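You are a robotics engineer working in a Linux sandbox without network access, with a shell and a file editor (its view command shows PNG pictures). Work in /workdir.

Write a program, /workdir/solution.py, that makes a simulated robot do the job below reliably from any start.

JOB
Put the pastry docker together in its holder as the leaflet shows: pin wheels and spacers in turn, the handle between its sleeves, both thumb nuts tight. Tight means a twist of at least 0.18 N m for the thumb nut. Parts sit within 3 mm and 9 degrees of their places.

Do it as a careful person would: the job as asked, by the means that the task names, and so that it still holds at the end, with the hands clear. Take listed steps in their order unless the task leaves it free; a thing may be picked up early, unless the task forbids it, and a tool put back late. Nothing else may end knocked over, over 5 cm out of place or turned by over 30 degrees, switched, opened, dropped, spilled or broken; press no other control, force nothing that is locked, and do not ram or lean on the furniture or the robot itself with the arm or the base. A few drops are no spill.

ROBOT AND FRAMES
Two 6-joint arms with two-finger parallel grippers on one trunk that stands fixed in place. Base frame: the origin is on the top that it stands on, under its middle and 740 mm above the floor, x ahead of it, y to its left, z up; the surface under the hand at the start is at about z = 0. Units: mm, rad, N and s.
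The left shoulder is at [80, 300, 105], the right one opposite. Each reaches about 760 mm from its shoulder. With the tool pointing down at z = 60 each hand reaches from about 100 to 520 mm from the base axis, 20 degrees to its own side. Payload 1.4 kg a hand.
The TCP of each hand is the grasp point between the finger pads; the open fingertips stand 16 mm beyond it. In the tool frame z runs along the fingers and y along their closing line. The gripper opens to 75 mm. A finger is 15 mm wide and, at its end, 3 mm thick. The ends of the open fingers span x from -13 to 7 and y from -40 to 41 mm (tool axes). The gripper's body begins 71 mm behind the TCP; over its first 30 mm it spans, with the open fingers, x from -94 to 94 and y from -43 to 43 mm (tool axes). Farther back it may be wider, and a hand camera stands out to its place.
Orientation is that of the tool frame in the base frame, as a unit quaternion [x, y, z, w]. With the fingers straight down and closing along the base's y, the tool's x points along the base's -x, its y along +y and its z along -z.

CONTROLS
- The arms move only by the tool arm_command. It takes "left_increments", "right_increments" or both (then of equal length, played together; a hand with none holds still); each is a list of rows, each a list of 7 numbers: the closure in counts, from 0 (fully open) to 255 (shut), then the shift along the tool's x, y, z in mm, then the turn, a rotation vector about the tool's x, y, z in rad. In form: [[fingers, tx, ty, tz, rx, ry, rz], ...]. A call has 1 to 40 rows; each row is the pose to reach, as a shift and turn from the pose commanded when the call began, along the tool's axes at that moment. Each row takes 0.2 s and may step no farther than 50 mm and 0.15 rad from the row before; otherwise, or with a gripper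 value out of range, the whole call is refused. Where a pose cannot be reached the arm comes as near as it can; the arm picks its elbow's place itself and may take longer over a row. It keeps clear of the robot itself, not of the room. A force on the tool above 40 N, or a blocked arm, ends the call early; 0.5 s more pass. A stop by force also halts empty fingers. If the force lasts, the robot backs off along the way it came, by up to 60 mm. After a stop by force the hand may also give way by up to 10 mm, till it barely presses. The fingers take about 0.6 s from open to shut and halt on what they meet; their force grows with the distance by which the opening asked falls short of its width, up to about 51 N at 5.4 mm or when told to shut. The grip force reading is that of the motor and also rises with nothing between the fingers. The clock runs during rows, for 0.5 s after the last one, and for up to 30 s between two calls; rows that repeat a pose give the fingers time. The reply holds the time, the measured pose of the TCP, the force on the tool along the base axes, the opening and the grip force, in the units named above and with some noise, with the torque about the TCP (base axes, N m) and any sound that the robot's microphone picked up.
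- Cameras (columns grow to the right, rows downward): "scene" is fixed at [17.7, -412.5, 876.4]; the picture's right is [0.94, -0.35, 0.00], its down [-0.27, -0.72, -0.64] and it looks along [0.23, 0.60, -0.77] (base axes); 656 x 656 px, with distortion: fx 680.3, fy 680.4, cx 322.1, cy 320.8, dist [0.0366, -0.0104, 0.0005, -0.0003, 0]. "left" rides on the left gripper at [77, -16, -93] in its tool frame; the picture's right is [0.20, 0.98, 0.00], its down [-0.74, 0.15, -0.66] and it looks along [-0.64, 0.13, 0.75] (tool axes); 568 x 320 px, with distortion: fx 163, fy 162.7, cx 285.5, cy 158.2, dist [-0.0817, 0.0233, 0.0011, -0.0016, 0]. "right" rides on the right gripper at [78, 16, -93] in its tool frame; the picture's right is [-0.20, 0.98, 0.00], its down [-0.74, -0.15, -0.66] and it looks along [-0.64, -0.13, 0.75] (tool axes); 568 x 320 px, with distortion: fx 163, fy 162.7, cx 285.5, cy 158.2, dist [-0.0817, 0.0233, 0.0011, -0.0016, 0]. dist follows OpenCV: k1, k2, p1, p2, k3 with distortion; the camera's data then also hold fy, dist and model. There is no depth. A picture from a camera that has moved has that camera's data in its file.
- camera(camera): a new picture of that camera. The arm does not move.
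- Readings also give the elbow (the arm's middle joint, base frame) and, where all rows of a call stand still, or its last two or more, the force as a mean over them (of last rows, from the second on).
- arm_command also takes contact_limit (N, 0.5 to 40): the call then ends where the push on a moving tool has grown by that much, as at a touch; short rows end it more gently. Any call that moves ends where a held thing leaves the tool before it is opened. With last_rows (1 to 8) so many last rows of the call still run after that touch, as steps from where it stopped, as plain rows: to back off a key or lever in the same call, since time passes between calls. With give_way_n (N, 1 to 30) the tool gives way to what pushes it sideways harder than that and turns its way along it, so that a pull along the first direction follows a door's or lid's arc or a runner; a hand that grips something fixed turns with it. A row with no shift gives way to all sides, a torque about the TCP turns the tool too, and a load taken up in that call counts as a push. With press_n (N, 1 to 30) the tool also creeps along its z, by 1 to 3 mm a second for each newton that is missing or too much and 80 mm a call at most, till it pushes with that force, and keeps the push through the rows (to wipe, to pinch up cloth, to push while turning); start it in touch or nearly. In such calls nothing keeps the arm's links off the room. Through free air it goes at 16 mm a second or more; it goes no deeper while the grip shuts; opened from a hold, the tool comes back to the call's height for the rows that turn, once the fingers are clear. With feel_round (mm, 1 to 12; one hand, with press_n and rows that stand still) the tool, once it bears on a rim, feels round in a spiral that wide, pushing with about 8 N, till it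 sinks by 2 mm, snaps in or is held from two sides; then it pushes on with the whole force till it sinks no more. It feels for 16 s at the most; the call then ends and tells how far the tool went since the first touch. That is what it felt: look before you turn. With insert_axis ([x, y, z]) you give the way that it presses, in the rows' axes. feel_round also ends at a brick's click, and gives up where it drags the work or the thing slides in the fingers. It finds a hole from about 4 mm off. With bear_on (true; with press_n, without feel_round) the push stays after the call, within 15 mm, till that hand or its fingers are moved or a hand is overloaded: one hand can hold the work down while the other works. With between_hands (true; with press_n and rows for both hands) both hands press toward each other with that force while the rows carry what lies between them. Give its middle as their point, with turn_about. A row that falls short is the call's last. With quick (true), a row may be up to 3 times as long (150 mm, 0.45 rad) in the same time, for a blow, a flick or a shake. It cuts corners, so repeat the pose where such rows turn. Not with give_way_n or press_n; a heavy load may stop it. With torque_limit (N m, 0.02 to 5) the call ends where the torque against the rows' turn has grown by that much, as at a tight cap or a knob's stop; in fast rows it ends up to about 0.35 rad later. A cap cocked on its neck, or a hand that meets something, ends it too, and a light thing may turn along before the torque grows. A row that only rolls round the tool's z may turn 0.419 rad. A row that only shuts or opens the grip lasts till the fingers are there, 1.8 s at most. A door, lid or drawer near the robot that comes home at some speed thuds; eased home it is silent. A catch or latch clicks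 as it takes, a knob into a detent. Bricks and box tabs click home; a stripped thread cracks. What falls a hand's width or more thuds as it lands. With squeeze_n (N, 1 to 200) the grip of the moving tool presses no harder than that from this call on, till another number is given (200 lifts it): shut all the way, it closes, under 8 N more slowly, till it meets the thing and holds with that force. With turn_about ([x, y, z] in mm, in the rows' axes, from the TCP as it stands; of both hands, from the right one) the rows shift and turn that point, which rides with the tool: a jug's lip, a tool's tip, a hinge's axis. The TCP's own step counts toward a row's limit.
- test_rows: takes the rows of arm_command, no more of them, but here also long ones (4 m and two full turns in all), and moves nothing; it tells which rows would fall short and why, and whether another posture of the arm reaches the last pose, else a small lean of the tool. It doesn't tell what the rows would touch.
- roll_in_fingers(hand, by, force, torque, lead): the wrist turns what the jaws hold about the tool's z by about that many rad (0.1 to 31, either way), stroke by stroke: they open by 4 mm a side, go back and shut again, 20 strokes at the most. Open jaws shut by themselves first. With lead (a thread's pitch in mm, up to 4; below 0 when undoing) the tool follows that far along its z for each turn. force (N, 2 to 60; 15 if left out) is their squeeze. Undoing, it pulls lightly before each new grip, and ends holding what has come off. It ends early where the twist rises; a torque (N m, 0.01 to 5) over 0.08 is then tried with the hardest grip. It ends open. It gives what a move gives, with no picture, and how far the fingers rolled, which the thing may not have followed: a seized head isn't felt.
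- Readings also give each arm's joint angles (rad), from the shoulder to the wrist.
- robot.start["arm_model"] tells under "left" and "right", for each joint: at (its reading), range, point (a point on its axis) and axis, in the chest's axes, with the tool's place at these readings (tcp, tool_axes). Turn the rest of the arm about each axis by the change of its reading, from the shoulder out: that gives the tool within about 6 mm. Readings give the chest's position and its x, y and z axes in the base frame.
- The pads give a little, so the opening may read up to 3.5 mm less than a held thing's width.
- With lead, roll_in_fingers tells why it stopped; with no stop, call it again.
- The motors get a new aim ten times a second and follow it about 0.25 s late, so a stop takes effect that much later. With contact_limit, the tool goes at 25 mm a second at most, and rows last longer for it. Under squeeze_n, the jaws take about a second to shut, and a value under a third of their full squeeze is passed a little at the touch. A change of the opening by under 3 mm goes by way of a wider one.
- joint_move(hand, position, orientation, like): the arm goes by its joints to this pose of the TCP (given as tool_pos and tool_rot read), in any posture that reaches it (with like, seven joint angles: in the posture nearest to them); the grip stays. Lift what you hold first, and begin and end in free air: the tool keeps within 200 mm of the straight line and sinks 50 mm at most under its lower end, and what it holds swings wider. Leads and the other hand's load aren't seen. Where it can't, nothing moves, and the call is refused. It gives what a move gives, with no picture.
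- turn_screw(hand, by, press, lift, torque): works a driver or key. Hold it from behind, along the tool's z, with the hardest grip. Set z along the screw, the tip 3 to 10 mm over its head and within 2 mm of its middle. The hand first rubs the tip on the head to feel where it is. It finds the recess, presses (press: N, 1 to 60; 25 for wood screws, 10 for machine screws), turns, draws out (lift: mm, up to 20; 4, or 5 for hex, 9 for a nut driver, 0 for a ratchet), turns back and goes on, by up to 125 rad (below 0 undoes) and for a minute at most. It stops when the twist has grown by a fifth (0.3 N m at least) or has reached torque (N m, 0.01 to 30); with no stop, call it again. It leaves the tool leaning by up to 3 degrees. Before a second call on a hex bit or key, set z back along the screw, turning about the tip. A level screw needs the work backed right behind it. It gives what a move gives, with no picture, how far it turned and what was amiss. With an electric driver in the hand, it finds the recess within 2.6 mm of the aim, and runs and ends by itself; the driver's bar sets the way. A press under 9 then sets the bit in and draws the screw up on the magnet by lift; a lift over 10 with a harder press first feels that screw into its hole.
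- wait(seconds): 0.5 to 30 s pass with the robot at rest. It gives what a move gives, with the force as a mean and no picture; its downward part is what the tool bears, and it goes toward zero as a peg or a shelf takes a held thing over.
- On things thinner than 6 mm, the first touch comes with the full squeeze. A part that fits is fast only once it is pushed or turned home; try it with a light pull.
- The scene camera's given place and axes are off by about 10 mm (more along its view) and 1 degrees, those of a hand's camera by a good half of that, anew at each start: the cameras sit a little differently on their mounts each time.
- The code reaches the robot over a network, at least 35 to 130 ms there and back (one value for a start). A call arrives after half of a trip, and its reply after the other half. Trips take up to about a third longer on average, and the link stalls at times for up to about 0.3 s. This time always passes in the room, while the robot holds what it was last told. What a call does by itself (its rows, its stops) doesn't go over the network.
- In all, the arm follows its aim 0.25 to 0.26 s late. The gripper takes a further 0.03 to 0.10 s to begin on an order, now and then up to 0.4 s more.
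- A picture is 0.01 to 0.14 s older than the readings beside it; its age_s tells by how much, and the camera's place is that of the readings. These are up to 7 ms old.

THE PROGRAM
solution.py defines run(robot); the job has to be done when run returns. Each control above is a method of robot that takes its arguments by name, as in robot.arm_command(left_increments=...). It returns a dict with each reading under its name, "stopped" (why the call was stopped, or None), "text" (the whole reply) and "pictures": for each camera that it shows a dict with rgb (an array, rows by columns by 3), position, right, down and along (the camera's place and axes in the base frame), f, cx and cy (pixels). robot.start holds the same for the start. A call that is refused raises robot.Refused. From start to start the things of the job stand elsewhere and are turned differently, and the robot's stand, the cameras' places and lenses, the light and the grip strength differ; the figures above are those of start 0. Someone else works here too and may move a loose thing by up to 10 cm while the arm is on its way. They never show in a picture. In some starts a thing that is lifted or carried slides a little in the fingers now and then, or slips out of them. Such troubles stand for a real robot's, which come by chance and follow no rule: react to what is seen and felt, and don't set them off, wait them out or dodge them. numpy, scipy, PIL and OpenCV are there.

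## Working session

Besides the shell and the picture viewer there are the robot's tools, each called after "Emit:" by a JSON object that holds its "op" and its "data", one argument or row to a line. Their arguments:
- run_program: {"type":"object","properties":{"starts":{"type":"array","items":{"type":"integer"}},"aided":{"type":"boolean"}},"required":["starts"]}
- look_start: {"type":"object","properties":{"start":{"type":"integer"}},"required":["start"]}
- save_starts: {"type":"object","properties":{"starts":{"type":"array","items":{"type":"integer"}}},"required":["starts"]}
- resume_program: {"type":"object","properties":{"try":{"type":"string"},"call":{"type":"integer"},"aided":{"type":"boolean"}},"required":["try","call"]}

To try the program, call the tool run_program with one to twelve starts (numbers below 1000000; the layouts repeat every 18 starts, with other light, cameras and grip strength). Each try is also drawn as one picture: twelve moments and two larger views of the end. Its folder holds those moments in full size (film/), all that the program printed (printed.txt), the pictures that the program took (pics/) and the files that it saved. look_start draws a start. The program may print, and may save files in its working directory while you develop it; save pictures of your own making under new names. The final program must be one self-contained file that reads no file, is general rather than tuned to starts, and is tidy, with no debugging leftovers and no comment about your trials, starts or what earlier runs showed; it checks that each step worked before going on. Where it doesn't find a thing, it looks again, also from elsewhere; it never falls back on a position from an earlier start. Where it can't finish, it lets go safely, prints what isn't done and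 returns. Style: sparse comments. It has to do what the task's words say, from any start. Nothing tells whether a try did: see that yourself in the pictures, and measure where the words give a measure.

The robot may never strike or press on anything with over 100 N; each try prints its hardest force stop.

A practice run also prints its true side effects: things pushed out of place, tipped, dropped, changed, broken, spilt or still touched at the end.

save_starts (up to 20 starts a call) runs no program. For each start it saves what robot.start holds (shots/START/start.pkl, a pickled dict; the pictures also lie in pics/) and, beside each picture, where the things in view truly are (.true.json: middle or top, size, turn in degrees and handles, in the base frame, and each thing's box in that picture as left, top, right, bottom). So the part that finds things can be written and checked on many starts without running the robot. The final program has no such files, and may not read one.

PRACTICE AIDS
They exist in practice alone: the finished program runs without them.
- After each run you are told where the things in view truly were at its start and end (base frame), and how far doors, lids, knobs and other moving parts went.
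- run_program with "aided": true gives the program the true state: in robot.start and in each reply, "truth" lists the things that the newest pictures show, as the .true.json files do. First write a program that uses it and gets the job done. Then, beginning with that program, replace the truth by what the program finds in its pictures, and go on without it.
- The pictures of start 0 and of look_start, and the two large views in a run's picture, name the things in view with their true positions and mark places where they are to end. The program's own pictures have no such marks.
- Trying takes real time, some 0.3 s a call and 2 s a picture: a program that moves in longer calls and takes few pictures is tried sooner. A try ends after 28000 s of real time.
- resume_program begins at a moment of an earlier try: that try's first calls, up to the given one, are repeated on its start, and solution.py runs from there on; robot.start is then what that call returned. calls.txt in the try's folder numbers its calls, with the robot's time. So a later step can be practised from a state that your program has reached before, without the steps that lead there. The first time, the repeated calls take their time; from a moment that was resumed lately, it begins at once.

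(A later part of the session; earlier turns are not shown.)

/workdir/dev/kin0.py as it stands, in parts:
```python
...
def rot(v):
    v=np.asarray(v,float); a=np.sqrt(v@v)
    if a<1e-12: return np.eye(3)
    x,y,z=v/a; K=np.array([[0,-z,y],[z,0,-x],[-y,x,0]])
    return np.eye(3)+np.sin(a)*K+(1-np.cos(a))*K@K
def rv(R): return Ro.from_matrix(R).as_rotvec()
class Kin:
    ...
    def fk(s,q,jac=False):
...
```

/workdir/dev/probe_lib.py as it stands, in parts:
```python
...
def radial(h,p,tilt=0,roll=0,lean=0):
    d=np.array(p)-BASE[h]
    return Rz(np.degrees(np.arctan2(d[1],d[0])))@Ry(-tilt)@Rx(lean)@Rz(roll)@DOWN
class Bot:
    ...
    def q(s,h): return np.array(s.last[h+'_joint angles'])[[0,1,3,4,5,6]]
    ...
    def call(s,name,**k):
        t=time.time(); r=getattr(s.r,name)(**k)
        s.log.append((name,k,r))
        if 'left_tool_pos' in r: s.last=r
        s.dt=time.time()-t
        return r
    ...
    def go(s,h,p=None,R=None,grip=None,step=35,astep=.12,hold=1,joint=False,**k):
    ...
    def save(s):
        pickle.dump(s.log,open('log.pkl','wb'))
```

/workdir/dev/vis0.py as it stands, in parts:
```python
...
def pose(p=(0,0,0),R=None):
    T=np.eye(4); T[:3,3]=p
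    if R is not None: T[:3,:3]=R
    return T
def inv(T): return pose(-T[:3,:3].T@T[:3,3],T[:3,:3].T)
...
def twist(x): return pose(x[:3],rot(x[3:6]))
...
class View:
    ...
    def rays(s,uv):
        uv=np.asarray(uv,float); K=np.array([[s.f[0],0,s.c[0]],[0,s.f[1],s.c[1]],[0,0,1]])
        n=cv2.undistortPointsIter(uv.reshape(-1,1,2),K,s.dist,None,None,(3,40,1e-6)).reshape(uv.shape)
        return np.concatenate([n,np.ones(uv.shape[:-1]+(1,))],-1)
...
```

```bash
cd /workdir/dev; cat > fing1.py <<'EOF'
import os; os.environ['OMP_NUM_THREADS']='1'; os.environ['OPENBLAS_NUM_THREADS']='1'
from ba import *
from scipy.optimize import least_squares
# tips in start pictures
rows=[]
for s in range(18):
    d=pickle.load(open(f'../shots/{s}/start.pkl','rb'))
    for h in('left','right'):
        v=View(d['pictures'][h]); g=v.img.max(2); m=(g<85).astype(np.uint8); m=cv2.morphologyEx(m,cv2.MORPH_OPEN,np.ones((2,2)))
        n,lab=cv2.connectedComponents(m); m=lab==lab[285,284]; tips=[]
        for a,b in((200,280),(290,370)):
            ys,xs=np.nonzero(m[:,a:b]); y=ys.min(); tips.append([xs[ys<=y+1].mean()+a,y-.5])
        r=v.rays(np.array(tips)); tool=pose(d[h+'_tool_pos'],Ro.from_quat(d[h+'_tool_rot']).as_matrix()); M=inv(tool)@v.T; r=r@M[:3,:3].T
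        A=np.c_[-r[0],r[1]]; t=np.linalg.lstsq(A,[0,76.5,0],rcond=None)[0]; p=M[:3,3]+r*t[:,None]
        print(s,h,np.ravel(tips),p.mean(0),p[1]-p[0]); rows.append(p.mean(0)*[1,1 if h=='right' else -1,1])
print(np.median(rows,0),np.std(rows,0))
EOF
python3 fing1.py
```

```text
0 left [235.5 120.5 338.  138.5] [18.38 -0.74  9.2 ] [ 0.4  76.5   0.23]
0 right [240.29 146.5  331.29 131.5 ] [ 4.11 -0.71 16.96] [-0.21 76.5  -0.14]
1 left [233.5 134.5 328.  150.5] [ 2.92 -2.66 11.97] [-0.14 76.5  -0.1 ]
1 right [237.5  139.5  336.17 120.5 ] [15.72  3.82 13.42] [ 0.92 76.48  0.54]
2 left [232.5  131.5  317.65 114.5 ] [ 12.86 -11.32  25.72] [22.44 66.48 12.76]
2 right [239.5  140.5  340.29 124.5 ] [14.15  3.66 10.11] [-0.93 76.48 -0.57]
3 left [223.5  119.5  335.22 139.5 ] [21.59 -8.2   1.  ] [-0.2  76.5  -0.12]
3 right [237.  140.5 353.5 106.5] [26.39  8.73 -3.34] [ 7.03 75.65  3.85]
4 left [236.5  140.5  325.55 153.5 ] [-4.32 -2.84 16.21] [ 1.1  76.48  0.82]
4 right [245.  150.5 364.2 110.5] [23.77 13.54 -9.65] [ 9.87 74.69  6.16]
5 left [233.  123.5 335.5 141.5] [14.75 -2.37  7.83] [-0.01 76.5  -0.01]
5 right [238.  154.5 324.  140.5] [-11.86  -6.48  25.61] [-0.23 76.5  -0.17]
6 left [238.22 127.5  331.   142.5 ] [ 6.9  -1.93 17.57] [ 0.93 76.48  0.59]
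6 right [241.29 153.5  345.5  115.5 ] [16.72  7.07 -0.79] [11.46 74.03  7.15]
7 left [227.5  129.5  333.71 147.5 ] [13.2  -5.33  1.84] [ 0.12 76.5   0.08]
7 right [244.   150.5  342.29 133.5 ] [4.67 5.74 8.06] [ 0.45 76.5   0.32]
8 left [237.71 136.5  327.56 141.5 ] [ 2.35 -1.23 20.01] [ 7.01 75.54  4.81]
8 right [246.8  140.5  336.29 130.5 ] [ 3.94  4.06 22.3 ] [-3.73 76.24 -2.43]
9 left [227.25 134.5  327.   152.5 ] [ 5.15 -5.73  6.01] [-0.92 76.48 -0.66]
9 right [238.5 136.5 341.  118.5] [19.07  7.22 11.99] [-0.22 76.5  -0.12]
10 left [240.71 135.5  325.78 145.5 ] [-2.16 -0.3  25.38] [ 3.21 76.3   2.21]
10 right [226.36 129.5  333.   137.5 ] [21.01 -2.65  1.72] [-15.01  72.    -9.93]
11 left [243.1 260.5 333.5 152.5] [ 38.83  -3.63 -63.42] [10.87 26.68 34.8 ]
11 right [247.  146.5 336.8 131.5] [ 2.29  4.76 19.23] [-0.16 76.5  -0.11]
12 left [279.   246.5  327.29 144.5 ] [ 52.67  -5.54 -69.54] [ 0.27 13.52 29.18]
12 right [234.76 119.5  325.29 127.5 ] [15.41 -3.28 23.02] [-16.96  71.1   -9.83]
13 left [234.22 128.5  343.67 133.5 ] [20.36 -0.26  2.36] [ 8.43 75.19  5.2 ]
13 right [234.26 125.5  300.08 121.5 ] [ -6.97 -22.46  70.22] [-8.09 75.37 -4.44]
14 left [240.5  131.5  333.78 146.5 ] [ 6.69  1.58 14.67] [ 0.73 76.49  0.48]
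14 right [240.5 151.5 330.2 136.5] [-0.04 -2.46 16.02] [-0.04 76.5  -0.03]
15 left [242.  133.5 334.5 149.5] [ 4.97  3.65 13.8 ] [-0.13 76.5  -0.09]
15 right [237.5  143.5  335.38 126.5 ] [12.56  1.63 11.26] [ 0.18 76.5   0.11]
16 left [231.  134.5 332.  150.5] [ 8.86 -4.26  5.13] [ 0.63 76.49  0.44]
16 right [239.86 148.5  337.5  131.5 ] [6.88 1.04 9.32] [ 0.32 76.5   0.22]
17 left [237.71 125.5  328.71 140.5 ] [ 7.24 -2.6  20.91] [ 0.64 76.49  0.4 ]
17 right [238.5  144.5  335.29 127.5 ] [ 9.32  0.1  12.01] [ 0.25 76.5   0.16]
[ 9.09  2.63 11.98] [12.14  5.87 22.3 ]
```

```bash
cd /workdir/dev; cat > cal4.py <<'EOF'
import os; os.environ['OMP_NUM_THREADS']='1'; os.environ['OPENBLAS_NUM_THREADS']='1'
from ba import *
V,P,OBJ=pickle.load(open('ba1.pkl','rb'))
LL={r:pickle.load(open(glob.glob(f'/workdir/runs/{r:03d}_*')[0]+'/log.pkl','rb')) for r in(4,5)}
S=LL[4][0][2]; K={h:Kin(S['arm_model'][h],np.array([0,0,105.])) for h in('left','right')}
def hat(v): return np.array([[0,-v[2],v[1]],[v[2],0,-v[0]],[-v[1],v[0],0]])
def chain(K,q,E):
    T=np.eye(4);F=[]
    for i in range(6):
        T=T@pose(K.pt[i]); F.append(T); T=T@twist(E[i])@pose(R=rot(K.ax[i]*(q[i]-K.q0[i])))@pose(-K.pt[i])
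    return T@pose(K.tcp,K.R),F
def grav(K,q):
    T,F=chain(K,q,np.zeros((6,6))); Pp=[f[:3,3] for f in F]; p=T[:3,3]
    c=[Pp[1],(Pp[1]+Pp[2])/2,(Pp[2]+Pp[3])/2,Pp[4],Pp[5],(Pp[5]+p)/2]; m=[0,1.4,1.,.45,.35,.7]
    return np.array([F[i][:3,:3].T@sum(np.cross(c[j]-Pp[i],[0,0,-9.81*m[j]]) for j in range(i,6)) for i in range(6)])/1000
res={}
for h in K:
    k=K[h]; W=[v for v in V if v.hand==h and v.n>150]
    for v in W:
        L=LL[v.i[0]]; qs=[np.array(r[h+'_joint angles'])[[0,1,3,4,5,6]] for n,_,r in L[:v.i[1]] if 'left_tool_pos' in r]
        v.dq=np.tanh((qs[-1]-qs[-2])/.005); v.g=grav(k,v.q); v.Ai=inv(pose(*k.fk(v.q)))@v.T
        v.C=np.linalg.inv(v.info+np.eye(6)*1e-3)*9+np.diag([.3**2]*3+[.001**2]*3); v.Wt=np.linalg.inv(np.linalg.cholesky(v.C))
    M0=np.mean([v.Ai for v in W],0); u,_,vt=np.linalg.svd(M0[:3,:3]); M0[:3,:3]=u@vt
    def basis(v,use):
        B=[];sg=[]
        def add(j,vec,s): b=np.zeros((6,6)); b[j]=vec; B.append(b); sg.append(s)
        for j in range(6): add(j,np.r_[0,0,0,k.ax[j]],.05)
        if 'tilt' in use:
            for a in(3,4): add(0,np.eye(6)[a],.02)
        if 'pos' in use:
            for a in range(3): add(0,np.eye(6)[a],3)
        if 'comp' in use:
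            for j in range(1,6): add(j,np.r_[0,0,0,k.ax[j]]*(v.g[j]@k.ax[j]),.01)
        if 'gbl' in use:
            for j in range(3,6): add(j,np.r_[0,0,0,k.ax[j]]*np.tanh(v.g[j]@k.ax[j]/.03),.01)
        if 'bl' in use:
            for j in range(6): add(j,np.r_[0,0,0,k.ax[j]]*v.dq[j],.01)
        if 'geo' in use:
            for j in range(1,6):
                for a in range(6): add(j,np.eye(6)[a],1 if a<3 else .005)
        if 'scale' in use:
            for j in range(6): add(j,np.r_[0,0,0,k.ax[j]]*(v.q[j]-k.q0[j]),.01)
        return np.array(B),np.r_[[10]*3,[.03]*3,sg]
    for use in[(),('tilt',),('tilt','pos'),('tilt','pos','bl'),('tilt','pos','bl','comp'),('tilt','pos','bl','gbl'),('tilt','pos','bl','geo'),('tilt','pos','bl','scale'),('bl','geo','comp','scale')]:
        for v in W: v.B,sg=basis(v,use)
        x=np.zeros(len(sg))
        for it in range(6):
            H=np.diag(1/sg**2); g=-x/sg**2; ee=[]; chi=[]
            for v in W:
                T,F=chain(k,v.q,np.tensordot(x[6:],v.B,1)); C=T@M0@twist(x[:6]); E=inv(C)@v.est; e=np.r_[E[:3,3],rv(E[:3,:3])]; J=np.zeros((6,len(x))); J[:,:6]=np.eye(6)
                for j in range(6):
                    A=inv(C)@F[j]; R=A[:3,:3]; Ad=np.block([[R,hat(A[:3,3])@R],[np.zeros((3,3)),R]]); J[:,6:]+=Ad@v.B[:,j].T
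                r=v.Wt@e; J=v.Wt@J; w=1/(1+r@r/12); H+=w*J.T@J; g+=w*J.T@r; ee.append(e); chi.append(r@r)
            x=x+np.linalg.solve(H,g)
        ee=np.array(ee); print(h,use,'chi %.1f'%np.median(chi),np.median(np.abs(ee[:,:3]),0)*1.48,np.degrees(np.median(np.abs(ee[:,3:]),0))*1.48)
        print('     mount',x[:3],np.degrees(x[3:6]),'rest',np.where(sg[6:]>.5,x[6:],np.degrees(x[6:]))[:24])
        if use==('tilt','pos','bl'): res[h]=(M0@twist(x[:6]),x[6:17])
pickle.dump(res,open('cal12.pkl','wb')); print(res)
EOF
time python3 cal4.py
```

```text
left () chi 33.0 [2.13 1.66 1.28] [0.53 0.32 0.37]
     mount [6.54 2.01 0.27] [-0.26  0.19  0.89] rest [-0.29  0.74 -0.55  1.78  1.44 -2.69]
left ('tilt',) chi 30.6 [2.39 1.43 1.65] [0.42 0.28 0.24]
     mount [7.29 2.19 0.64] [-0.19  0.1   0.75] rest [-0.33  1.57 -0.26  1.46  1.33 -2.68 -0.41 -1.  ]
left ('tilt', 'pos') chi 15.9 [1.72 1.12 0.96] [0.26 0.25 0.19]
     mount [ 7.16  3.28 -2.83] [-0.46  0.01  0.57] rest [ 0.02  0.68 -0.38  2.28  1.6  -2.42 -0.01 -0.63  5.   -2.55 -5.08]
left ('tilt', 'pos', 'bl') chi 17.8 [1.68 1.   1.  ] [0.26 0.23 0.22]
     mount [ 7.09  3.02 -2.64] [-0.45  0.02  0.57] rest [ 0.06  0.82 -0.42  2.29  1.6  -2.41 -0.09 -0.69  5.01 -2.39 -4.8  -0.06 -0.03  0.    0.02 -0.06  0.  ]
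left ('tilt', 'pos', 'bl', 'comp') chi 17.3 [1.56 1.07 1.03] [0.34 0.19 0.22]
     mount [ 7.23  0.86 -0.38] [-0.35 -0.    0.54] rest [ 0.09  0.63 -1.37  2.34  1.65 -2.41 -0.22 -0.79  4.86 -2.39 -2.77  0.02  0.17  0.1   0.92 -0.04 -0.06 -0.03  0.01  0.02 -0.04  0.  ]
left ('tilt', 'pos', 'bl', 'gbl') chi 18.0 [1.65 1.03 1.05] [0.27 0.24 0.23]
     mount [ 7.15  2.28 -2.16] [-0.45  0.01  0.56] rest [ 0.08  0.87 -0.42  2.28  1.63 -2.4  -0.12 -0.72  4.97 -2.36 -3.94 -0.01  0.07  0.01 -0.05 -0.04  0.    0.01 -0.04  0.01]
left ('tilt', 'pos', 'bl', 'geo') chi 14.5 [1.45 1.19 1.07] [0.26 0.23 0.18]
     mount [ 7.12  3.23 -2.95] [-0.41 -0.04  0.51] rest [ 0.27  0.72 -0.37  2.38  1.31 -2.38  0.01 -0.81  3.51 -2.6  -3.29 -0.07 -0.01  0.01  0.02 -0.06 -0.    1.32  0.72 -0.37  0.17  0.01 -0.02 -0.42]
left ('tilt', 'pos', 'bl', 'scale') chi 17.0 [1.64 1.18 1.07] [0.3  0.25 0.21]
     mount [ 7.35  2.05 -2.15] [-0.52 -0.05  0.51] rest [-0.17  0.52  0.16  2.    1.68 -2.46 -0.04 -0.65  5.03 -3.34 -2.57 -0.06 -0.03  0.02  0.01 -0.04  0.01  0.22 -0.2  -0.27 -0.03 -0.38 -0.05]
left ('bl', 'geo', 'comp', 'scale') chi 19.8 [1.7  0.99 0.91] [0.23 0.22 0.37]
     mount [ 7.4   1.92 -0.85] [-0.33 -0.07  0.52] rest [ 0.29 -0.13 -1.19  1.53  1.3  -2.51  0.02  0.36  0.09 -0.05 -0.37 -0.07 -0.03  0.01  0.01 -0.05 -0.01  2.27  0.19  0.29  0.39 -0.   -0.01  0.35]
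right () chi 26.4 [1.53 2.78 1.63] [0.68 0.35 0.37]
     mount [  6.34   6.95 -11.3 ] [ 0.05  0.66 -1.55] rest [ 0.16  0.39  0.19 -0.98 -0.37 -3.3 ]
right ('tilt',) chi 17.4 [1.35 1.92 1.06] [0.39 0.26 0.24]
     mount [  5.14   7.27 -11.16] [ 0.11  0.82 -1.27] rest [ 0.21  0.79  0.52 -1.31 -0.39 -3.23  0.02 -0.81]
right ('tilt', 'pos') chi 8.7 [1.14 1.19 0.49] [0.28 0.22 0.18]
     mount [  4.1    7.6  -11.12] [ 0.15  1.01 -1.12] rest [-0.06  0.84 -0.   -0.89 -0.19 -3.46 -0.02 -0.85 -2.6   2.03 -2.12]
right ('tilt', 'pos', 'bl') chi 6.1 [1.04 1.04 0.57] [0.25 0.19 0.18]
     mount [  4.03   7.49 -10.99] [ 0.14  1.02 -1.1 ] rest [-0.04  0.9   0.   -0.91 -0.18 -3.44  0.01 -0.88 -2.63  1.89 -1.9  -0.1  -0.03 -0.   -0.01 -0.09 -0.03]
right ('tilt', 'pos', 'bl', 'comp') chi 5.1 [0.68 1.18 0.54] [0.29 0.16 0.12]
     mount [ 4.04  5.69 -9.05] [ 0.22  1.02 -1.11] rest [-0.05  0.59 -0.43 -1.08 -0.16 -3.45  0.07 -0.95 -2.84  1.92  0.27  0.03  0.11  0.22  0.65  0.05 -0.1  -0.03 -0.   -0.   -0.08 -0.04]
right ('tilt', 'pos', 'bl', 'gbl') chi 5.6 [0.89 1.02 0.5 ] [0.26 0.18 0.16]
     mount [  3.93   6.89 -10.56] [ 0.13  1.02 -1.09] rest [-0.03  0.93  0.09 -1.11 -0.18 -3.44  0.03 -0.93 -2.65  1.89 -0.94  0.15  0.06  0.02 -0.11 -0.02 -0.   -0.01 -0.07 -0.03]
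right ('tilt', 'pos', 'bl', 'geo') chi 5.6 [0.97 1.04 0.52] [0.25 0.19 0.16]
     mount [  3.9    6.55 -10.13] [ 0.12  1.03 -1.04] rest [ 0.08  0.93  0.03 -1.1  -0.16 -3.36  0.05 -0.89 -2.77  1.37 -1.9  -0.09 -0.03 -0.01 -0.01 -0.09 -0.03  0.4   0.07 -0.21 -0.05  0.01 -0.    0.09]
right ('tilt', 'pos', 'bl', 'scale') chi 5.7 [0.82 1.17 0.63] [0.31 0.18 0.15]
     mount [ 4.01  6.21 -9.46] [ 0.14  1.03 -1.09] rest [-0.02  0.84 -0.44 -0.51 -0.17 -3.45  0.04 -0.94 -2.82  1.85 -2.82 -0.1  -0.04 -0.01 -0.   -0.08 -0.04 -0.04  0.19  0.02 -0.43 -0.38 -0.  ]
right ('bl', 'geo', 'comp', 'scale') chi 10.8 [0.97 1.6  1.38] [0.44 0.23 0.24]
     mount [ 4.08  5.94 -9.3 ] [ 0.13  0.99 -1.09] rest [-0.03 -0.9  -0.26 -1.22 -0.24 -3.34  0.13  0.14 -0.01  0.07  0.06 -0.1  -0.02  0.01 -0.01 -0.08 -0.04 -0.45  0.45  0.56 -0.48 -0.01 -0.01  0.46]
{'left': (array([[  0.19,  -0.74,  -0.65,  78.12],
       [  0.98,   0.14,   0.13,  -9.74],
       [ -0.01,  -0.66,   0.75, -97.3 ],
       [  0.  ,   0.  ,   0.  ,   1.  ]]), array([ 0.  ,  0.01, -0.01,  0.04,  0.03, -0.04, -0.  , -0.01,  5.01, -2.39, -4.8 ])), 'right': (array([[  -0.18,   -0.74,   -0.64,   78.68],
       [   0.98,   -0.14,   -0.12,   19.57],
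       [  -0.  ,   -0.65,    0.76, -106.81],
       [   0.  ,    0.  ,    0.  ,    1.  ]]), array([-0.  ,  0.02,  0.  , -0.02, -0.  , -0.06,  0.  , -0.02, -2.63,  1.89, -1.9 ]))}
real	0m20.860s
user	0m18.880s
sys	0m1.464s
```

```bash
cd /workdir/dev; cat > p4.py <<'EOF'
def run(robot):
    b=Bot(robot); rng=np.random.default_rng(2); b.verbose=False
    h='left'
    try:
        for P in ([280,0,190],[280,200,190],[350,100,60]):
            P=np.array(P,float); R=radial(h,P,18)
            for k in range(3):
                b.go(h,P+rng.uniform(-1,1,3)*[30,30,0]+[0,0,20],R)
                b.go(h,P,R,hold=0); print('arrive',b.pose(h)[0]-P)
                for i in range(4):
                    b.call('wait',seconds=.5); print('   wait',b.pose(h)[0]-P,np.array(b.last[h+'_contact_force']))
            for k in range(3):
                b.go(h,P+rng.uniform(-1,1,3)*[30,30,0]+[0,0,20],R)
                b.go(h,P,R,hold=0); print('arrive',b.pose(h)[0]-P)
                for i in range(4):
                    e=P-b.pose(h)[0]; b.go(h,b.cmd[h][0]+e*.8,hold=0); print('   corr',b.pose(h)[0]-P,b.cmd[h][0]-P)
                b.call('wait',seconds=1.5); print('   wait',b.pose(h)[0]-P)
            b.go(h,P+[0,0,10],R)
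            for i in range(8):
                b.go(h,P+[0,0,8-2*i],R,hold=0); print('   down',b.pose(h)[0]-b.cmd[h][0],np.array(b.last[h+'_contact_force']))
    finally:
        b.save()
EOF
cat probe_lib.py p4.py > ../solution.py
```

```text
(no output)
```

Emit:
{"op": "run_program", "data": {
  "starts": [12,9],
  "aided": true
}}

```text
start 12: the program ran to its end; ended at 152 s after 144 calls; force stops 0; side effects: none; picture: runs/006_start12/film.png
truly, at the start (base frame, mm): docker frame middle [437.0, -329.0, 24.0], turned -180.0 degrees; pin wheel middle [263.0, 105.0, 7.0], turned 105.0 degrees; spacer ring middle [152.0, 52.0, 6.0], turned 36.0 degrees; pin wheel middle [263.0, 195.0, 7.0], turned 113.0 degrees; spacer ring middle [212.0, -23.0, 6.0], turned -69.0 degrees; pin wheel middle [183.0, 323.0, 7.0], turned 122.0 degrees; spacer ring middle [122.0, 122.0, 6.0], turned 68.0 degrees; pin wheel middle [378.0, 257.0, 7.0], turned 82.0 degrees; spacer ring middle [452.0, 134.0, 6.0], turned 170.0 degrees; pin wheel middle [361.0, 157.0, 7.0], turned -180.0 degrees; long sleeve middle [379.0, -50.0, 24.0], turned 80.0 degrees; long sleeve middle [460.0, -166.0, 24.0], turned 17.0 degrees; docker handle middle [281.0, -251.0, 12.0], turned 95.0 degrees; cheek plate middle [372.0, 32.0, 16.0], turned -110.0 degrees; thumb nut middle [450.0, -94.0, 7.0], turned 72.0 degrees; thumb nut middle [328.0, -75.0, 7.0], turned 128.0 degrees
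truly, at the end (base frame, mm): docker frame middle [437.0, -329.0, 24.0], turned -180.0 degrees; pin wheel middle [263.0, 105.0, 7.0], turned 105.0 degrees; spacer ring middle [152.0, 52.0, 6.0], turned 36.0 degrees; pin wheel middle [263.0, 195.0, 7.0], turned 113.0 degrees; spacer ring middle [212.0, -23.0, 6.0], turned -69.0 degrees; spacer ring middle [122.0, 122.0, 6.0], turned 68.0 degrees; pin wheel middle [378.0, 257.0, 7.0], turned 82.0 degrees; spacer ring middle [452.0, 134.0, 6.0], turned 170.0 degrees; pin wheel middle [361.0, 157.0, 7.0], turned -180.0 degrees; long sleeve middle [379.0, -50.0, 24.0], turned 80.0 degrees; long sleeve middle [460.0, -166.0, 24.0], turned 17.0 degrees; docker handle middle [281.0, -251.0, 12.0], turned 95.0 degrees; cheek plate middle [372.0, 32.0, 16.0], turned -110.0 degrees; thumb nut middle [450.0, -94.0, 7.0], turned 72.0 degrees; thumb nut middle [328.0, -75.0, 7.0], turned 128.0 degrees; small drying board middle [372.0, 32.0, 7.0], turned -110.0 degrees
64  0.08 -1.76]
   corr [-0.7  0.2 -0.1] [-1.12 -0.32 -1.68]
   corr [-0.3  0.6 -0.4] [-0.56 -0.48 -1.6 ]
   corr [ 0.1 -0.7 -0.5] [-0.32 -0.96 -1.28]
   wait [ 0.1 -0.7 -0.4]
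arrive [2.  0.4 3.2]
   corr [-0.3  0.  -0.9] [-1.6  -0.32 -2.56]
   corr [-0.4  0.  -0.9] [-1.36 -0.32 -1.84]
   corr [-0.6 -0.4 -0.5] [-1.04 -0.32 -1.12]
   corr [0.1 0.  0.4] [-0.56  0.   -0.72]
   wait [0.1 0.  0.5]
arrive [-0.8 -0.2  1.7]
   corr [-0.5  0.4 -0.4] [ 0.64  0.16 -1.36]
   corr [-0.3  0.3 -0.5] [ 1.04 -0.16 -1.04]
   corr [ 0.9 -0.5  0.3] [ 1.28 -0.4  -0.64]
   corr [0.6 0.2 0.2] [ 0.56  0.   -0.88]
   wait [0.6 0.2 0.2]
   down [0.1 0.5 1.6] [ 1.1 -0.5  2. ]
   down [0.6 0.5 2. ] [-0.3 -0.8  2.4]
   down [0.6 0.2 2.3] [ 1.5 -0.4  1.5]
   down [ 1.1 -0.2  1. ] [ 1.8 -0.8  2. ]
   down [ 0.5 -0.1  1.3] [ 2.3 -0.7  2.1]
   down [0.1 0.8 1.3] [-1.8  0.6 -0.8]
   down [-0.2  1.2  0.7] [ 2.2 -1.1  2.4]
   down [0.2 1.2 0.3] [ 1.7 -0.5  0.5]
arrive [ 0.2  0.3 -0.2]
   wait [ 0.1  0.3 -0.2] [-0.2  0.7  0.8]
   wait [ 0.1  0.3 -0.2] [-0.5  0.7  0.8]
   wait [ 0.1  0.3 -0.3] [0.1 0.6 0.8]
   wait [ 0.   0.3 -0.3] [-0.4  0.1  1.4]
arrive [-2.1  2.7 -0.6]
   wait [-2.1  2.6 -0.5] [-2.   2.7 -1.4]
   wait [-2.1  2.5 -0.5] [-2.9  1.  -0.5]
   wait [-2.1  2.5 -0.4] [-3.1  2.2 -0.8]
   wait [-2.   2.5 -0.4] [-1.4  1.4  0.3]
arrive [ 0.4  0.6 -0.4]
   wait [ 0.2  0.6 -0.5] [ 3.  -1.3 -0.4]
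   wait [ 0.2  0.6 -0.5] [ 2.5 -1.2  0. ]
   wait [ 0.2  0.6 -0.6] [ 2.5 -1.9 -0.1]
   wait [ 0.1  0.6 -0.6] [ 2.9 -1.5  0.1]
arrive [ 0.5 -1.2 -0.7]
   corr [ 0.2 -0.8 -0.2] [-0.4   0.96  0.56]
   corr [ 0.2  1.3 -0.2] [-0.56  1.6   0.72]
   corr [-0.2  0.8 -0.3] [-0.72  0.56  0.88]
   corr [-0.5  0.3 -0.3] [-0.56 -0.08  1.12]
   wait [-0.5  0.3 -0.2]
arrive [0.7 2.3 0.6]
   corr [-0.6  0.4 -0.1] [-0.56 -1.84 -0.48]
   corr [-1.  -0.8 -0.1] [-0.08 -2.16 -0.4 ]
   corr [ 1.1 -0.3 -0.1] [ 0.72 -1.52 -0.32]
   corr [ 0.3 -0.2 -0.6] [-0.16 -1.28 -0.24]
   wait [ 0.2 -0.2 -0.7]
arrive [-1.  -2.4 -2.3]
   corr [ 0.8 -0.9 -0.5] [0.8  1.92 1.84]
   corr [1.  1.1 1.5] [0.16 2.64 2.24]
   corr [-0.8  1.8 -0.2] [-0.64  1.76  1.04]
   corr [-0.2  0.8  0.6] [0.   0.32 1.2 ]
   wait [-0.2  0.8  0.7]
   down [0.1 0.  0.7] [-2.3  2.2 -0.9]
   down [0.1 0.3 0.9] [ 3.4 -1.8  1.7]
   down [0.4 1.1 0.4] [-0.4 -0.2  1.7]
   down [-0.2  0.8  0.8] [ 0.3 -0.3  1.3]
   down [0.3 0.6 0.7] [-0.4  0.1  1.1]
   down [0.  1.1 0.5] [-3.6  2.8 -0.4]
   down [0.1 1.  0.9] [-0.5 -0.1  1.7]
   down [0.4 0.7 0.6] [ 0.2 -0.2  0.2]

start 9: the program ran to its end; ended at 146 s after 144 calls; force stops 0; side effects: none; picture: runs/006_start9/film.png
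truly, at the start (base frame, mm): docker frame middle [387.0, -327.0, 24.0], turned 176.0 degrees; pin wheel middle [175.0, 9.0, 7.0], turned 96.0 degrees; spacer ring middle [355.0, 31.0, 6.0], turned 149.0 degrees; pin wheel middle [249.0, 106.0, 7.0], turned 131.0 degrees; spacer ring middle [351.0, 348.0, 6.0], turned 99.0 degrees; pin wheel middle [243.0, 256.0, 7.0], turned 143.0 degrees; spacer ring middle [467.0, 228.0, 6.0], turned 177.0 degrees; pin wheel middle [350.0, 250.0, 7.0], turned 140.0 degrees; spacer ring middle [138.0, 126.0, 6.0], turned -134.0 degrees; pin wheel middle [364.0, 139.0, 7.0], turned -143.0 degrees; long sleeve middle [355.0, -53.0, 24.0], turned -15.0 degrees; long sleeve middle [482.0, -121.0, 24.0], turned 62.0 degrees; docker handle middle [175.0, -352.0, 12.0], turned -91.0 degrees; cheek plate middle [428.0, 33.0, 16.0], turned -76.0 degrees; thumb nut middle [342.0, -159.0, 7.0], turned 83.0 degrees; thumb nut middle [243.0, -214.0, 7.0], turned 71.0 degrees
truly, at the end (base frame, mm): docker frame middle [387.0, -327.0, 24.0], turned 176.0 degrees; pin wheel middle [175.0, 9.0, 7.0], turned 96.0 degrees; spacer ring middle [355.0, 31.0, 6.0], turned 149.0 degrees; pin wheel middle [249.0, 106.0, 7.0], turned 131.0 degrees; spacer ring middle [351.0, 348.0, 6.0], turned 99.0 degrees; pin wheel middle [243.0, 256.0, 7.0], turned 143.0 degrees; spacer ring middle [467.0, 228.0, 6.0], turned 177.0 degrees; pin wheel middle [350.0, 250.0, 7.0], turned 140.0 degrees; spacer ring middle [138.0, 126.0, 6.0], turned -134.0 degrees; pin wheel middle [364.0, 139.0, 7.0], turned -143.0 degrees; long sleeve middle [355.0, -53.0, 24.0], turned -15.0 degrees; long sleeve middle [482.0, -121.0, 24.0], turned 62.0 degrees; docker handle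 middle [175.0, -352.0, 12.0], turned -91.0 degrees; cheek plate middle [428.0, 33.0, 16.0], turned -76.0 degrees; thumb nut middle [342.0, -159.0, 7.0], turned 83.0 degrees; thumb nut middle [243.0, -214.0, 7.0], turned 71.0 degrees
[-0.3  0.4 -0.2] [-1.68 -0.72 -0.48]
   corr [-0.5  0.1 -0.3] [-1.44 -1.04 -0.32]
   corr [-0.5  0.1 -0.3] [-1.04 -1.12 -0.08]
   wait [-0.4  0.  -0.2]
arrive [-1.  -0.2  0. ]
   corr [-0.5 -0.3 -0.2] [0.8  0.16 0.  ]
   corr [ 0.7  0.2 -0.3] [1.2  0.4  0.16]
   corr [ 0.7  0.2 -0.3] [0.64 0.24 0.4 ]
   corr [ 0.1 -0.7 -0.3] [0.08 0.08 0.64]
   wait [ 0.1 -0.7 -0.3]
arrive [ 1.4  0.6 -0.1]
   corr [-0.1  0.1  0.1] [-1.12 -0.48  0.08]
   corr [-0.2 -0.4  0.1] [-1.04 -0.56  0.  ]
   corr [-0.2 -0.4  0.1] [-0.88 -0.24 -0.08]
   corr [-0.2 -0.4  0.1] [-0.72  0.08 -0.16]
   wait [-0.2 -0.4  0.1]
   down [-0.2 -0.3  0.2] [ 2.9 -0.2  4. ]
   down [-0.7  0.1 -0.2] [ 2.5 -0.4  1.7]
   down [-0.3 -0.3  0. ] [1.  0.3 1.9]
   down [ 0.1 -0.4 -0.2] [1.3 0.  1.2]
   down [-0.5 -0.2 -0.4] [ 1.6 -0.1  2.6]
   down [ 0.2 -0.6  0.5] [0.9 0.6 1.6]
   down [-0.3 -0.2 -0.6] [ 2.8 -1.5  2.4]
   down [-0.3  0.2 -0.1] [3.1 0.7 2.6]
arrive [ 0.2 -0.5  0.2]
   wait [ 0.3 -0.6  0.2] [-1.7  2.4 -0.1]
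   wait [ 0.3 -0.6  0.2] [-2.   1.3 -0.1]
   wait [ 0.3 -0.6  0.2] [-1.4  3.  -0.1]
   wait [ 0.3 -0.7  0.2] [-1.3  0.9  0.7]
arrive [-0.4 -1.6 -2.1]
   wait [-0.3 -1.6 -2. ] [-1.3  0.7  0. ]
   wait [-0.3 -1.6 -2.1] [-1.4  1.4  0.9]
   wait [-0.3 -1.6 -2.1] [-1.1  0.7  1.3]
   wait [-0.3 -1.6 -2.1] [-0.1  2.1  0.8]
arrive [ 0.2 -0.6 -1.3]
   wait [ 0.  -0.6 -1.5] [ 3.2 -1.2  0.5]
   wait [ 0.  -0.6 -1.5] [ 3.5 -1.9  0. ]
   wait [ 0.  -0.6 -1.5] [ 3.3 -1.4 -0.2]
   wait [-0.1 -0.6 -1.5] [ 2.6 -2.2  0.7]
arrive [ 1.6 -0.4  0.8]
   corr [ 0.2 -0.1 -0.4] [-1.28  0.32 -0.64]
   corr [ 0.1  0.1 -0.7] [-1.44  0.4  -0.32]
   corr [ 0.1  0.  -0.1] [-1.52  0.32  0.24]
   corr [ 0.1  0.  -0.1] [-1.6   0.32  0.32]
   wait [ 0.1  0.  -0.1]
arrive [-0.1 -0.7  1.9]
   corr [ 0.1 -0.4 -0.5] [ 0.08  0.56 -1.52]
   corr [ 0.1  0.2 -1. ] [ 0.    0.88 -1.12]
   corr [ 0.4  0.3 -0.5] [-0.08  0.72 -0.32]
   corr [ 0.3  0.4 -0.6] [-0.4   0.48  0.08]
   wait [ 0.3  0.4 -0.6]
arrive [-0.1 -1.5  1.2]
   corr [-0.6 -0.1 -0.5] [ 0.08  1.2  -0.96]
   corr [-0.6 -0.1 -0.5] [ 0.56  1.28 -0.56]
   corr [ 0.6 -0.5  0.5] [ 1.04  1.36 -0.16]
   corr [ 1.  -0.1  0.1] [ 0.56  1.76 -0.56]
   wait [1. 0. 0.]
   down [ 0.7 -1.7  0. ] [-1.4  0.7 -0.6]
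   down [ 0.2 -1.7  0.3] [0.4 0.3 1.7]
   down [ 0.6 -0.9  0.6] [0.9 0.1 1.9]
   down [ 0.9 -1.4  1.4] [0.9 0.3 1.1]
   down [ 0.3 -0.7  0.4] [-0.3 -0.9  0.8]
   down [ 0.4 -1.   1.2] [-0.8 -0.3  0.9]
   down [ 0.6 -1.   1.2] [0.2 0.3 1.9]
   down [ 0.7 -1.5  0.8] [0.5 0.2 2. ]
```

```bash
cd /workdir; ls -la --time-style=full-iso runs/006*/ runs/007*/ | grep -E "solution|printed"; cat runs/006*/printed.txt | head -150
```

```text
-rw-r--r-- 1 agent agent    4701 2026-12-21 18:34:01.224432922 +0000 printed.txt
-rw-r--r-- 1 agent agent    4137 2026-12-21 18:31:07.918545696 +0000 solution.py
-rw-r--r-- 1 agent agent    4704 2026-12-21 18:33:55.440432624 +0000 printed.txt
-rw-r--r-- 1 agent agent    4137 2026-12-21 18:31:07.594636175 +0000 solution.py
arrive [0.8 1.8 1.5]
   wait [0.9 1.9 1.3] [ 2.5 -3.5  1.9]
   wait [0.9 2.  1.3] [ 2.1 -2.4  1.2]
   wait [0.9 2.  1.3] [ 1.7 -2.6  1.1]
   wait [0.9 2.  1.3] [ 1.7 -2.1  1.8]
arrive [-1.  -1.  -0.5]
   wait [-1.  -0.9 -1.2] [-2.4  1.9 -2.3]
   wait [-1.  -0.9 -1.2] [-2.   2.9 -1.3]
   wait [-0.9 -0.9 -1.2] [-2.4  2.1 -1.9]
   wait [-0.9 -1.  -1.2] [-2.1  2.1 -2.4]
arrive [ 1.  -0.6 -1.3]
   wait [ 1.  -0.5 -1.4] [ 2.1 -2.9  3. ]
   wait [ 1.  -0.5 -1.4] [ 0.9 -2.4  2. ]
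   wait [ 1.  -0.4 -1.4] [ 2.2 -2.4  1.9]
   wait [ 1.  -0.4 -1.4] [ 1.7 -2.5  1.5]
arrive [ 0.9 -0.5 -1.6]
   corr [ 0.  -0.6 -0.7] [-0.72  0.4   1.28]
   corr [ 0.3 -0.2 -0.2] [-0.72  0.88  1.84]
   corr [-0.2 -0.2  0.7] [-0.96  1.04  2.  ]
   corr [-0.2 -0.2  0.7] [-0.8   1.2   1.44]
   wait [-0.3 -0.2  0.7]
arrive [1.3 1.6 2.3]
   corr [-0.4 -0.7 -1. ] [-1.04 -1.28 -1.84]
   corr [ 0.2 -0.5 -0.5] [-0.72 -0.72 -1.04]
   corr [ 0.1 -0.7 -0.2] [-0.88 -0.32 -0.64]
   corr [-0.3 -0.  -0.6] [-0.96  0.24 -0.48]
   wait [-0.3 -0.  -0.5]
arrive [-1.1  1.6 -0.6]
   corr [ 0.7 -0.2  1. ] [ 0.88 -1.28  0.48]
   corr [-0.4 -0.4 -1.2] [ 0.32 -1.12 -0.32]
   corr [ 1.  -0.9  1.3] [ 0.64 -0.8   0.64]
   corr [-0.5  0.1 -1.1] [-0.16 -0.08 -0.4 ]
   wait [-0.6  0.1 -1.1]
   down [0.3 0.6 0.4] [-0.1 -0.2  1.9]
   down [ 0.2  1.4 -0.7] [ 2.6 -2.3  3.2]
   down [-0.3  0.4 -0.1] [ 2.2 -2.7  1.2]
   down [-0.3 -0.6 -0.3] [ 4.  -4.3  3.6]
   down [-1.1  0.3 -0.1] [ 2.8 -2.5  1.6]
   down [-0.5  0.3  0.4] [ 3.  -2.6  1.7]
   down [-0.7  1.3  0.3] [ 3.3 -3.7  2.7]
   down [-0.6  1.7 -0.3] [ 0.3 -3.5  4. ]
arrive [-0.3  0.3  0. ]
   wait [-0.3  0.4  0. ] [ 1.2 -1.3  1.4]
   wait [-0.3  0.4 -0.1] [ 1.  -0.6  0.5]
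   wait [-0.3  0.4 -0.1] [ 2.1 -0.5  2. ]
   wait [-0.3  0.4 -0.1] [ 1.4 -0.2  1.3]
arrive [-1.5  0.5  0.6]
   wait [-1.8  0.3  0.2] [0.7 0.6 1.1]
   wait [-1.8  0.3  0.2] [ 0.2 -0.2  1. ]
   wait [-1.9  0.3  0.2] [0.7 0.5 0.6]
   wait [-1.9  0.3  0.1] [ 0.7 -0.2  0.6]
arrive [-0.3  0.5  3.5]
   wait [-0.4  0.4  3.5] [-0.4  0.4  0.4]
   wait [-0.4  0.4  3.5] [ 0.1 -0.3 -0.4]
   wait [-0.4  0.4  3.5] [-1.1 -0.6  0.4]
   wait [-0.4  0.5  3.4] [-0.7  0.1  0.5]
arrive [ 0.8 -0.1  2.2]
   corr [ 0.6  0.5 -0.1] [-0.64  0.08 -1.76]
   corr [-0.7  0.2 -0.1] [-1.12 -0.32 -1.68]
   corr [-0.3  0.6 -0.4] [-0.56 -0.48 -1.6 ]
   corr [ 0.1 -0.7 -0.5] [-0.32 -0.96 -1.28]
   wait [ 0.1 -0.7 -0.4]
arrive [2.  0.4 3.2]
   corr [-0.3  0.  -0.9] [-1.6  -0.32 -2.56]
   corr [-0.4  0.  -0.9] [-1.36 -0.32 -1.84]
   corr [-0.6 -0.4 -0.5] [-1.04 -0.32 -1.12]
   corr [0.1 0.  0.4] [-0.56  0.   -0.72]
   wait [0.1 0.  0.5]
arrive [-0.8 -0.2  1.7]
   corr [-0.5  0.4 -0.4] [ 0.64  0.16 -1.36]
   corr [-0.3  0.3 -0.5] [ 1.04 -0.16 -1.04]
   corr [ 0.9 -0.5  0.3] [ 1.28 -0.4  -0.64]
   corr [0.6 0.2 0.2] [ 0.56  0.   -0.88]
   wait [0.6 0.2 0.2]
   down [0.1 0.5 1.6] [ 1.1 -0.5  2. ]
   down [0.6 0.5 2. ] [-0.3 -0.8  2.4]
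   down [0.6 0.2 2.3] [ 1.5 -0.4  1.5]
   down [ 1.1 -0.2  1. ] [ 1.8 -0.8  2. ]
   down [ 0.5 -0.1  1.3] [ 2.3 -0.7  2.1]
   down [0.1 0.8 1.3] [-1.8  0.6 -0.8]
   down [-0.2  1.2  0.7] [ 2.2 -1.1  2.4]
   down [0.2 1.2 0.3] [ 1.7 -0.5  0.5]
arrive [ 0.2  0.3 -0.2]
   wait [ 0.1  0.3 -0.2] [-0.2  0.7  0.8]
   wait [ 0.1  0.3 -0.2] [-0.5  0.7  0.8]
   wait [ 0.1  0.3 -0.3] [0.1 0.6 0.8]
   wait [ 0.   0.3 -0.3] [-0.4  0.1  1.4]
arrive [-2.1  2.7 -0.6]
   wait [-2.1  2.6 -0.5] [-2.   2.7 -1.4]
   wait [-2.1  2.5 -0.5] [-2.9  1.  -0.5]
   wait [-2.1  2.5 -0.4] [-3.1  2.2 -0.8]
   wait [-2.   2.5 -0.4] [-1.4  1.4  0.3]
arrive [ 0.4  0.6 -0.4]
   wait [ 0.2  0.6 -0.5] [ 3.  -1.3 -0.4]
   wait [ 0.2  0.6 -0.5] [ 2.5 -1.2  0. ]
   wait [ 0.2  0.6 -0.6] [ 2.5 -1.9 -0.1]
   wait [ 0.1  0.6 -0.6] [ 2.9 -1.5  0.1]
arrive [ 0.5 -1.2 -0.7]
   corr [ 0.2 -0.8 -0.2] [-0.4   0.96  0.56]
   corr [ 0.2  1.3 -0.2] [-0.56  1.6   0.72]
   corr [-0.2  0.8 -0.3] [-0.72  0.56  0.88]
   corr [-0.5  0.3 -0.3] [-0.56 -0.08  1.12]
   wait [-0.5  0.3 -0.2]
arrive [0.7 2.3 0.6]
   corr [-0.6  0.4 -0.1] [-0.56 -1.84 -0.48]
   corr [-1.  -0.8 -0.1] [-0.08 -2.16 -0.4 ]
   corr [ 1.1 -0.3 -0.1] [ 0.72 -1.52 -0.32]
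   corr [ 0.3 -0.2 -0.6] [-0.16 -1.28 -0.24]
   wait [ 0.2 -0.2 -0.7]
arrive [-1.  -2.4 -2.3]
   corr [ 0.8 -0.9 -0.5] [0.8  1.92 1.84]
   corr [1.  1.1 1.5] [0.16 2.64 2.24]
   corr [-0.8  1.8 -0.2] [-0.64  1.76  1.04]
   corr [-0.2  0.8  0.6] [0.   0.32 1.2 ]
   wait [-0.2  0.8  0.7]
   down [0.1 0.  0.7] [-2.3  2.2 -0.9]
   down [0.1 0.3 0.9] [ 3.4 -1.8  1.7]
   down [0.4 1.1 0.4] [-0.4 -0.2  1.7]
   down [-0.2  0.8  0.8] [ 0.3 -0.3  1.3]
   down [0.3 0.6 0.7] [-0.4  0.1  1.1]
   down [0.  1.1 0.5] [-3.6  2.8 -0.4]
   down [0.1 1.  0.9] [-0.5 -0.1  1.7]
   down [0.4 0.7 0.6] [ 0.2 -0.2  0.2]
arrive [0.8 0.1 1.1]
   wait [0.9 0.3 1. ] [ 1.2 -2.9  2.2]
   wait [0.9 0.3 1. ] [ 2.2 -2.8  2.1]
   wait [0.9 0.3 1. ] [ 2.6 -2.6  1. ]
   wait [0.9 0.3 1. ] [ 2.1 -2.8  2.1]
arrive [-0.1  0.7  2.7]
   wait [0.2 1.1 2.2] [-1.8  1.2  0.5]
   wait [0.2 1.1 2.2] [-0.5  0.5  1.2]
   wait [0.2 1.2 2.2] [-0.5 -0.2  0.4]
   wait [0.2 1.2 2.2] [-0.2  0.7  0.1]
arrive [-0.1  0.2 -0.7]
   wait [ 0.   0.3 -0.8] [ 1.9 -3.   1.2]
   wait [ 0.   0.3 -0.8] [ 2.2 -2.1  1.8]
   wait [ 0.   0.3 -0.8] [ 1.9 -2.6  1.6]
   wait [ 0.   0.3 -0.8] [ 1.9 -3.4  1.2]
arrive [ 0.6  0.7 -0.6]
   corr [-0.1 -0.2  0.1] [-0.48 -0.56  0.48]
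   corr [ 0.2 -1.3  0.2] [-0.4 -0.4  0.4]
   corr [-0.1 -0.5 -0.1] [-0.56  0.64  0.24]
   corr [-0.1 -0.2 -0.5] [-0.48  1.04  0.32]
   wait [-0.2 -0.2 -0.5]
arrive [-0.4  1.3  1.4]
   corr [ 0.2  0.7 -0.7] [ 0.32 -1.04 -1.12]
   corr [ 0.  -1.3  0.4] [ 0.16 -1.6  -0.56]
   corr [ 0.  -0.6 -1.2] [ 0.16 -0.56 -0.88]
   corr [ 0.3  0.  -0.6] [ 0.16 -0.08  0.08]
   wait [ 0.3  0.  -0.6]ls: cannot access 'runs/007*/': No such file or directory
```

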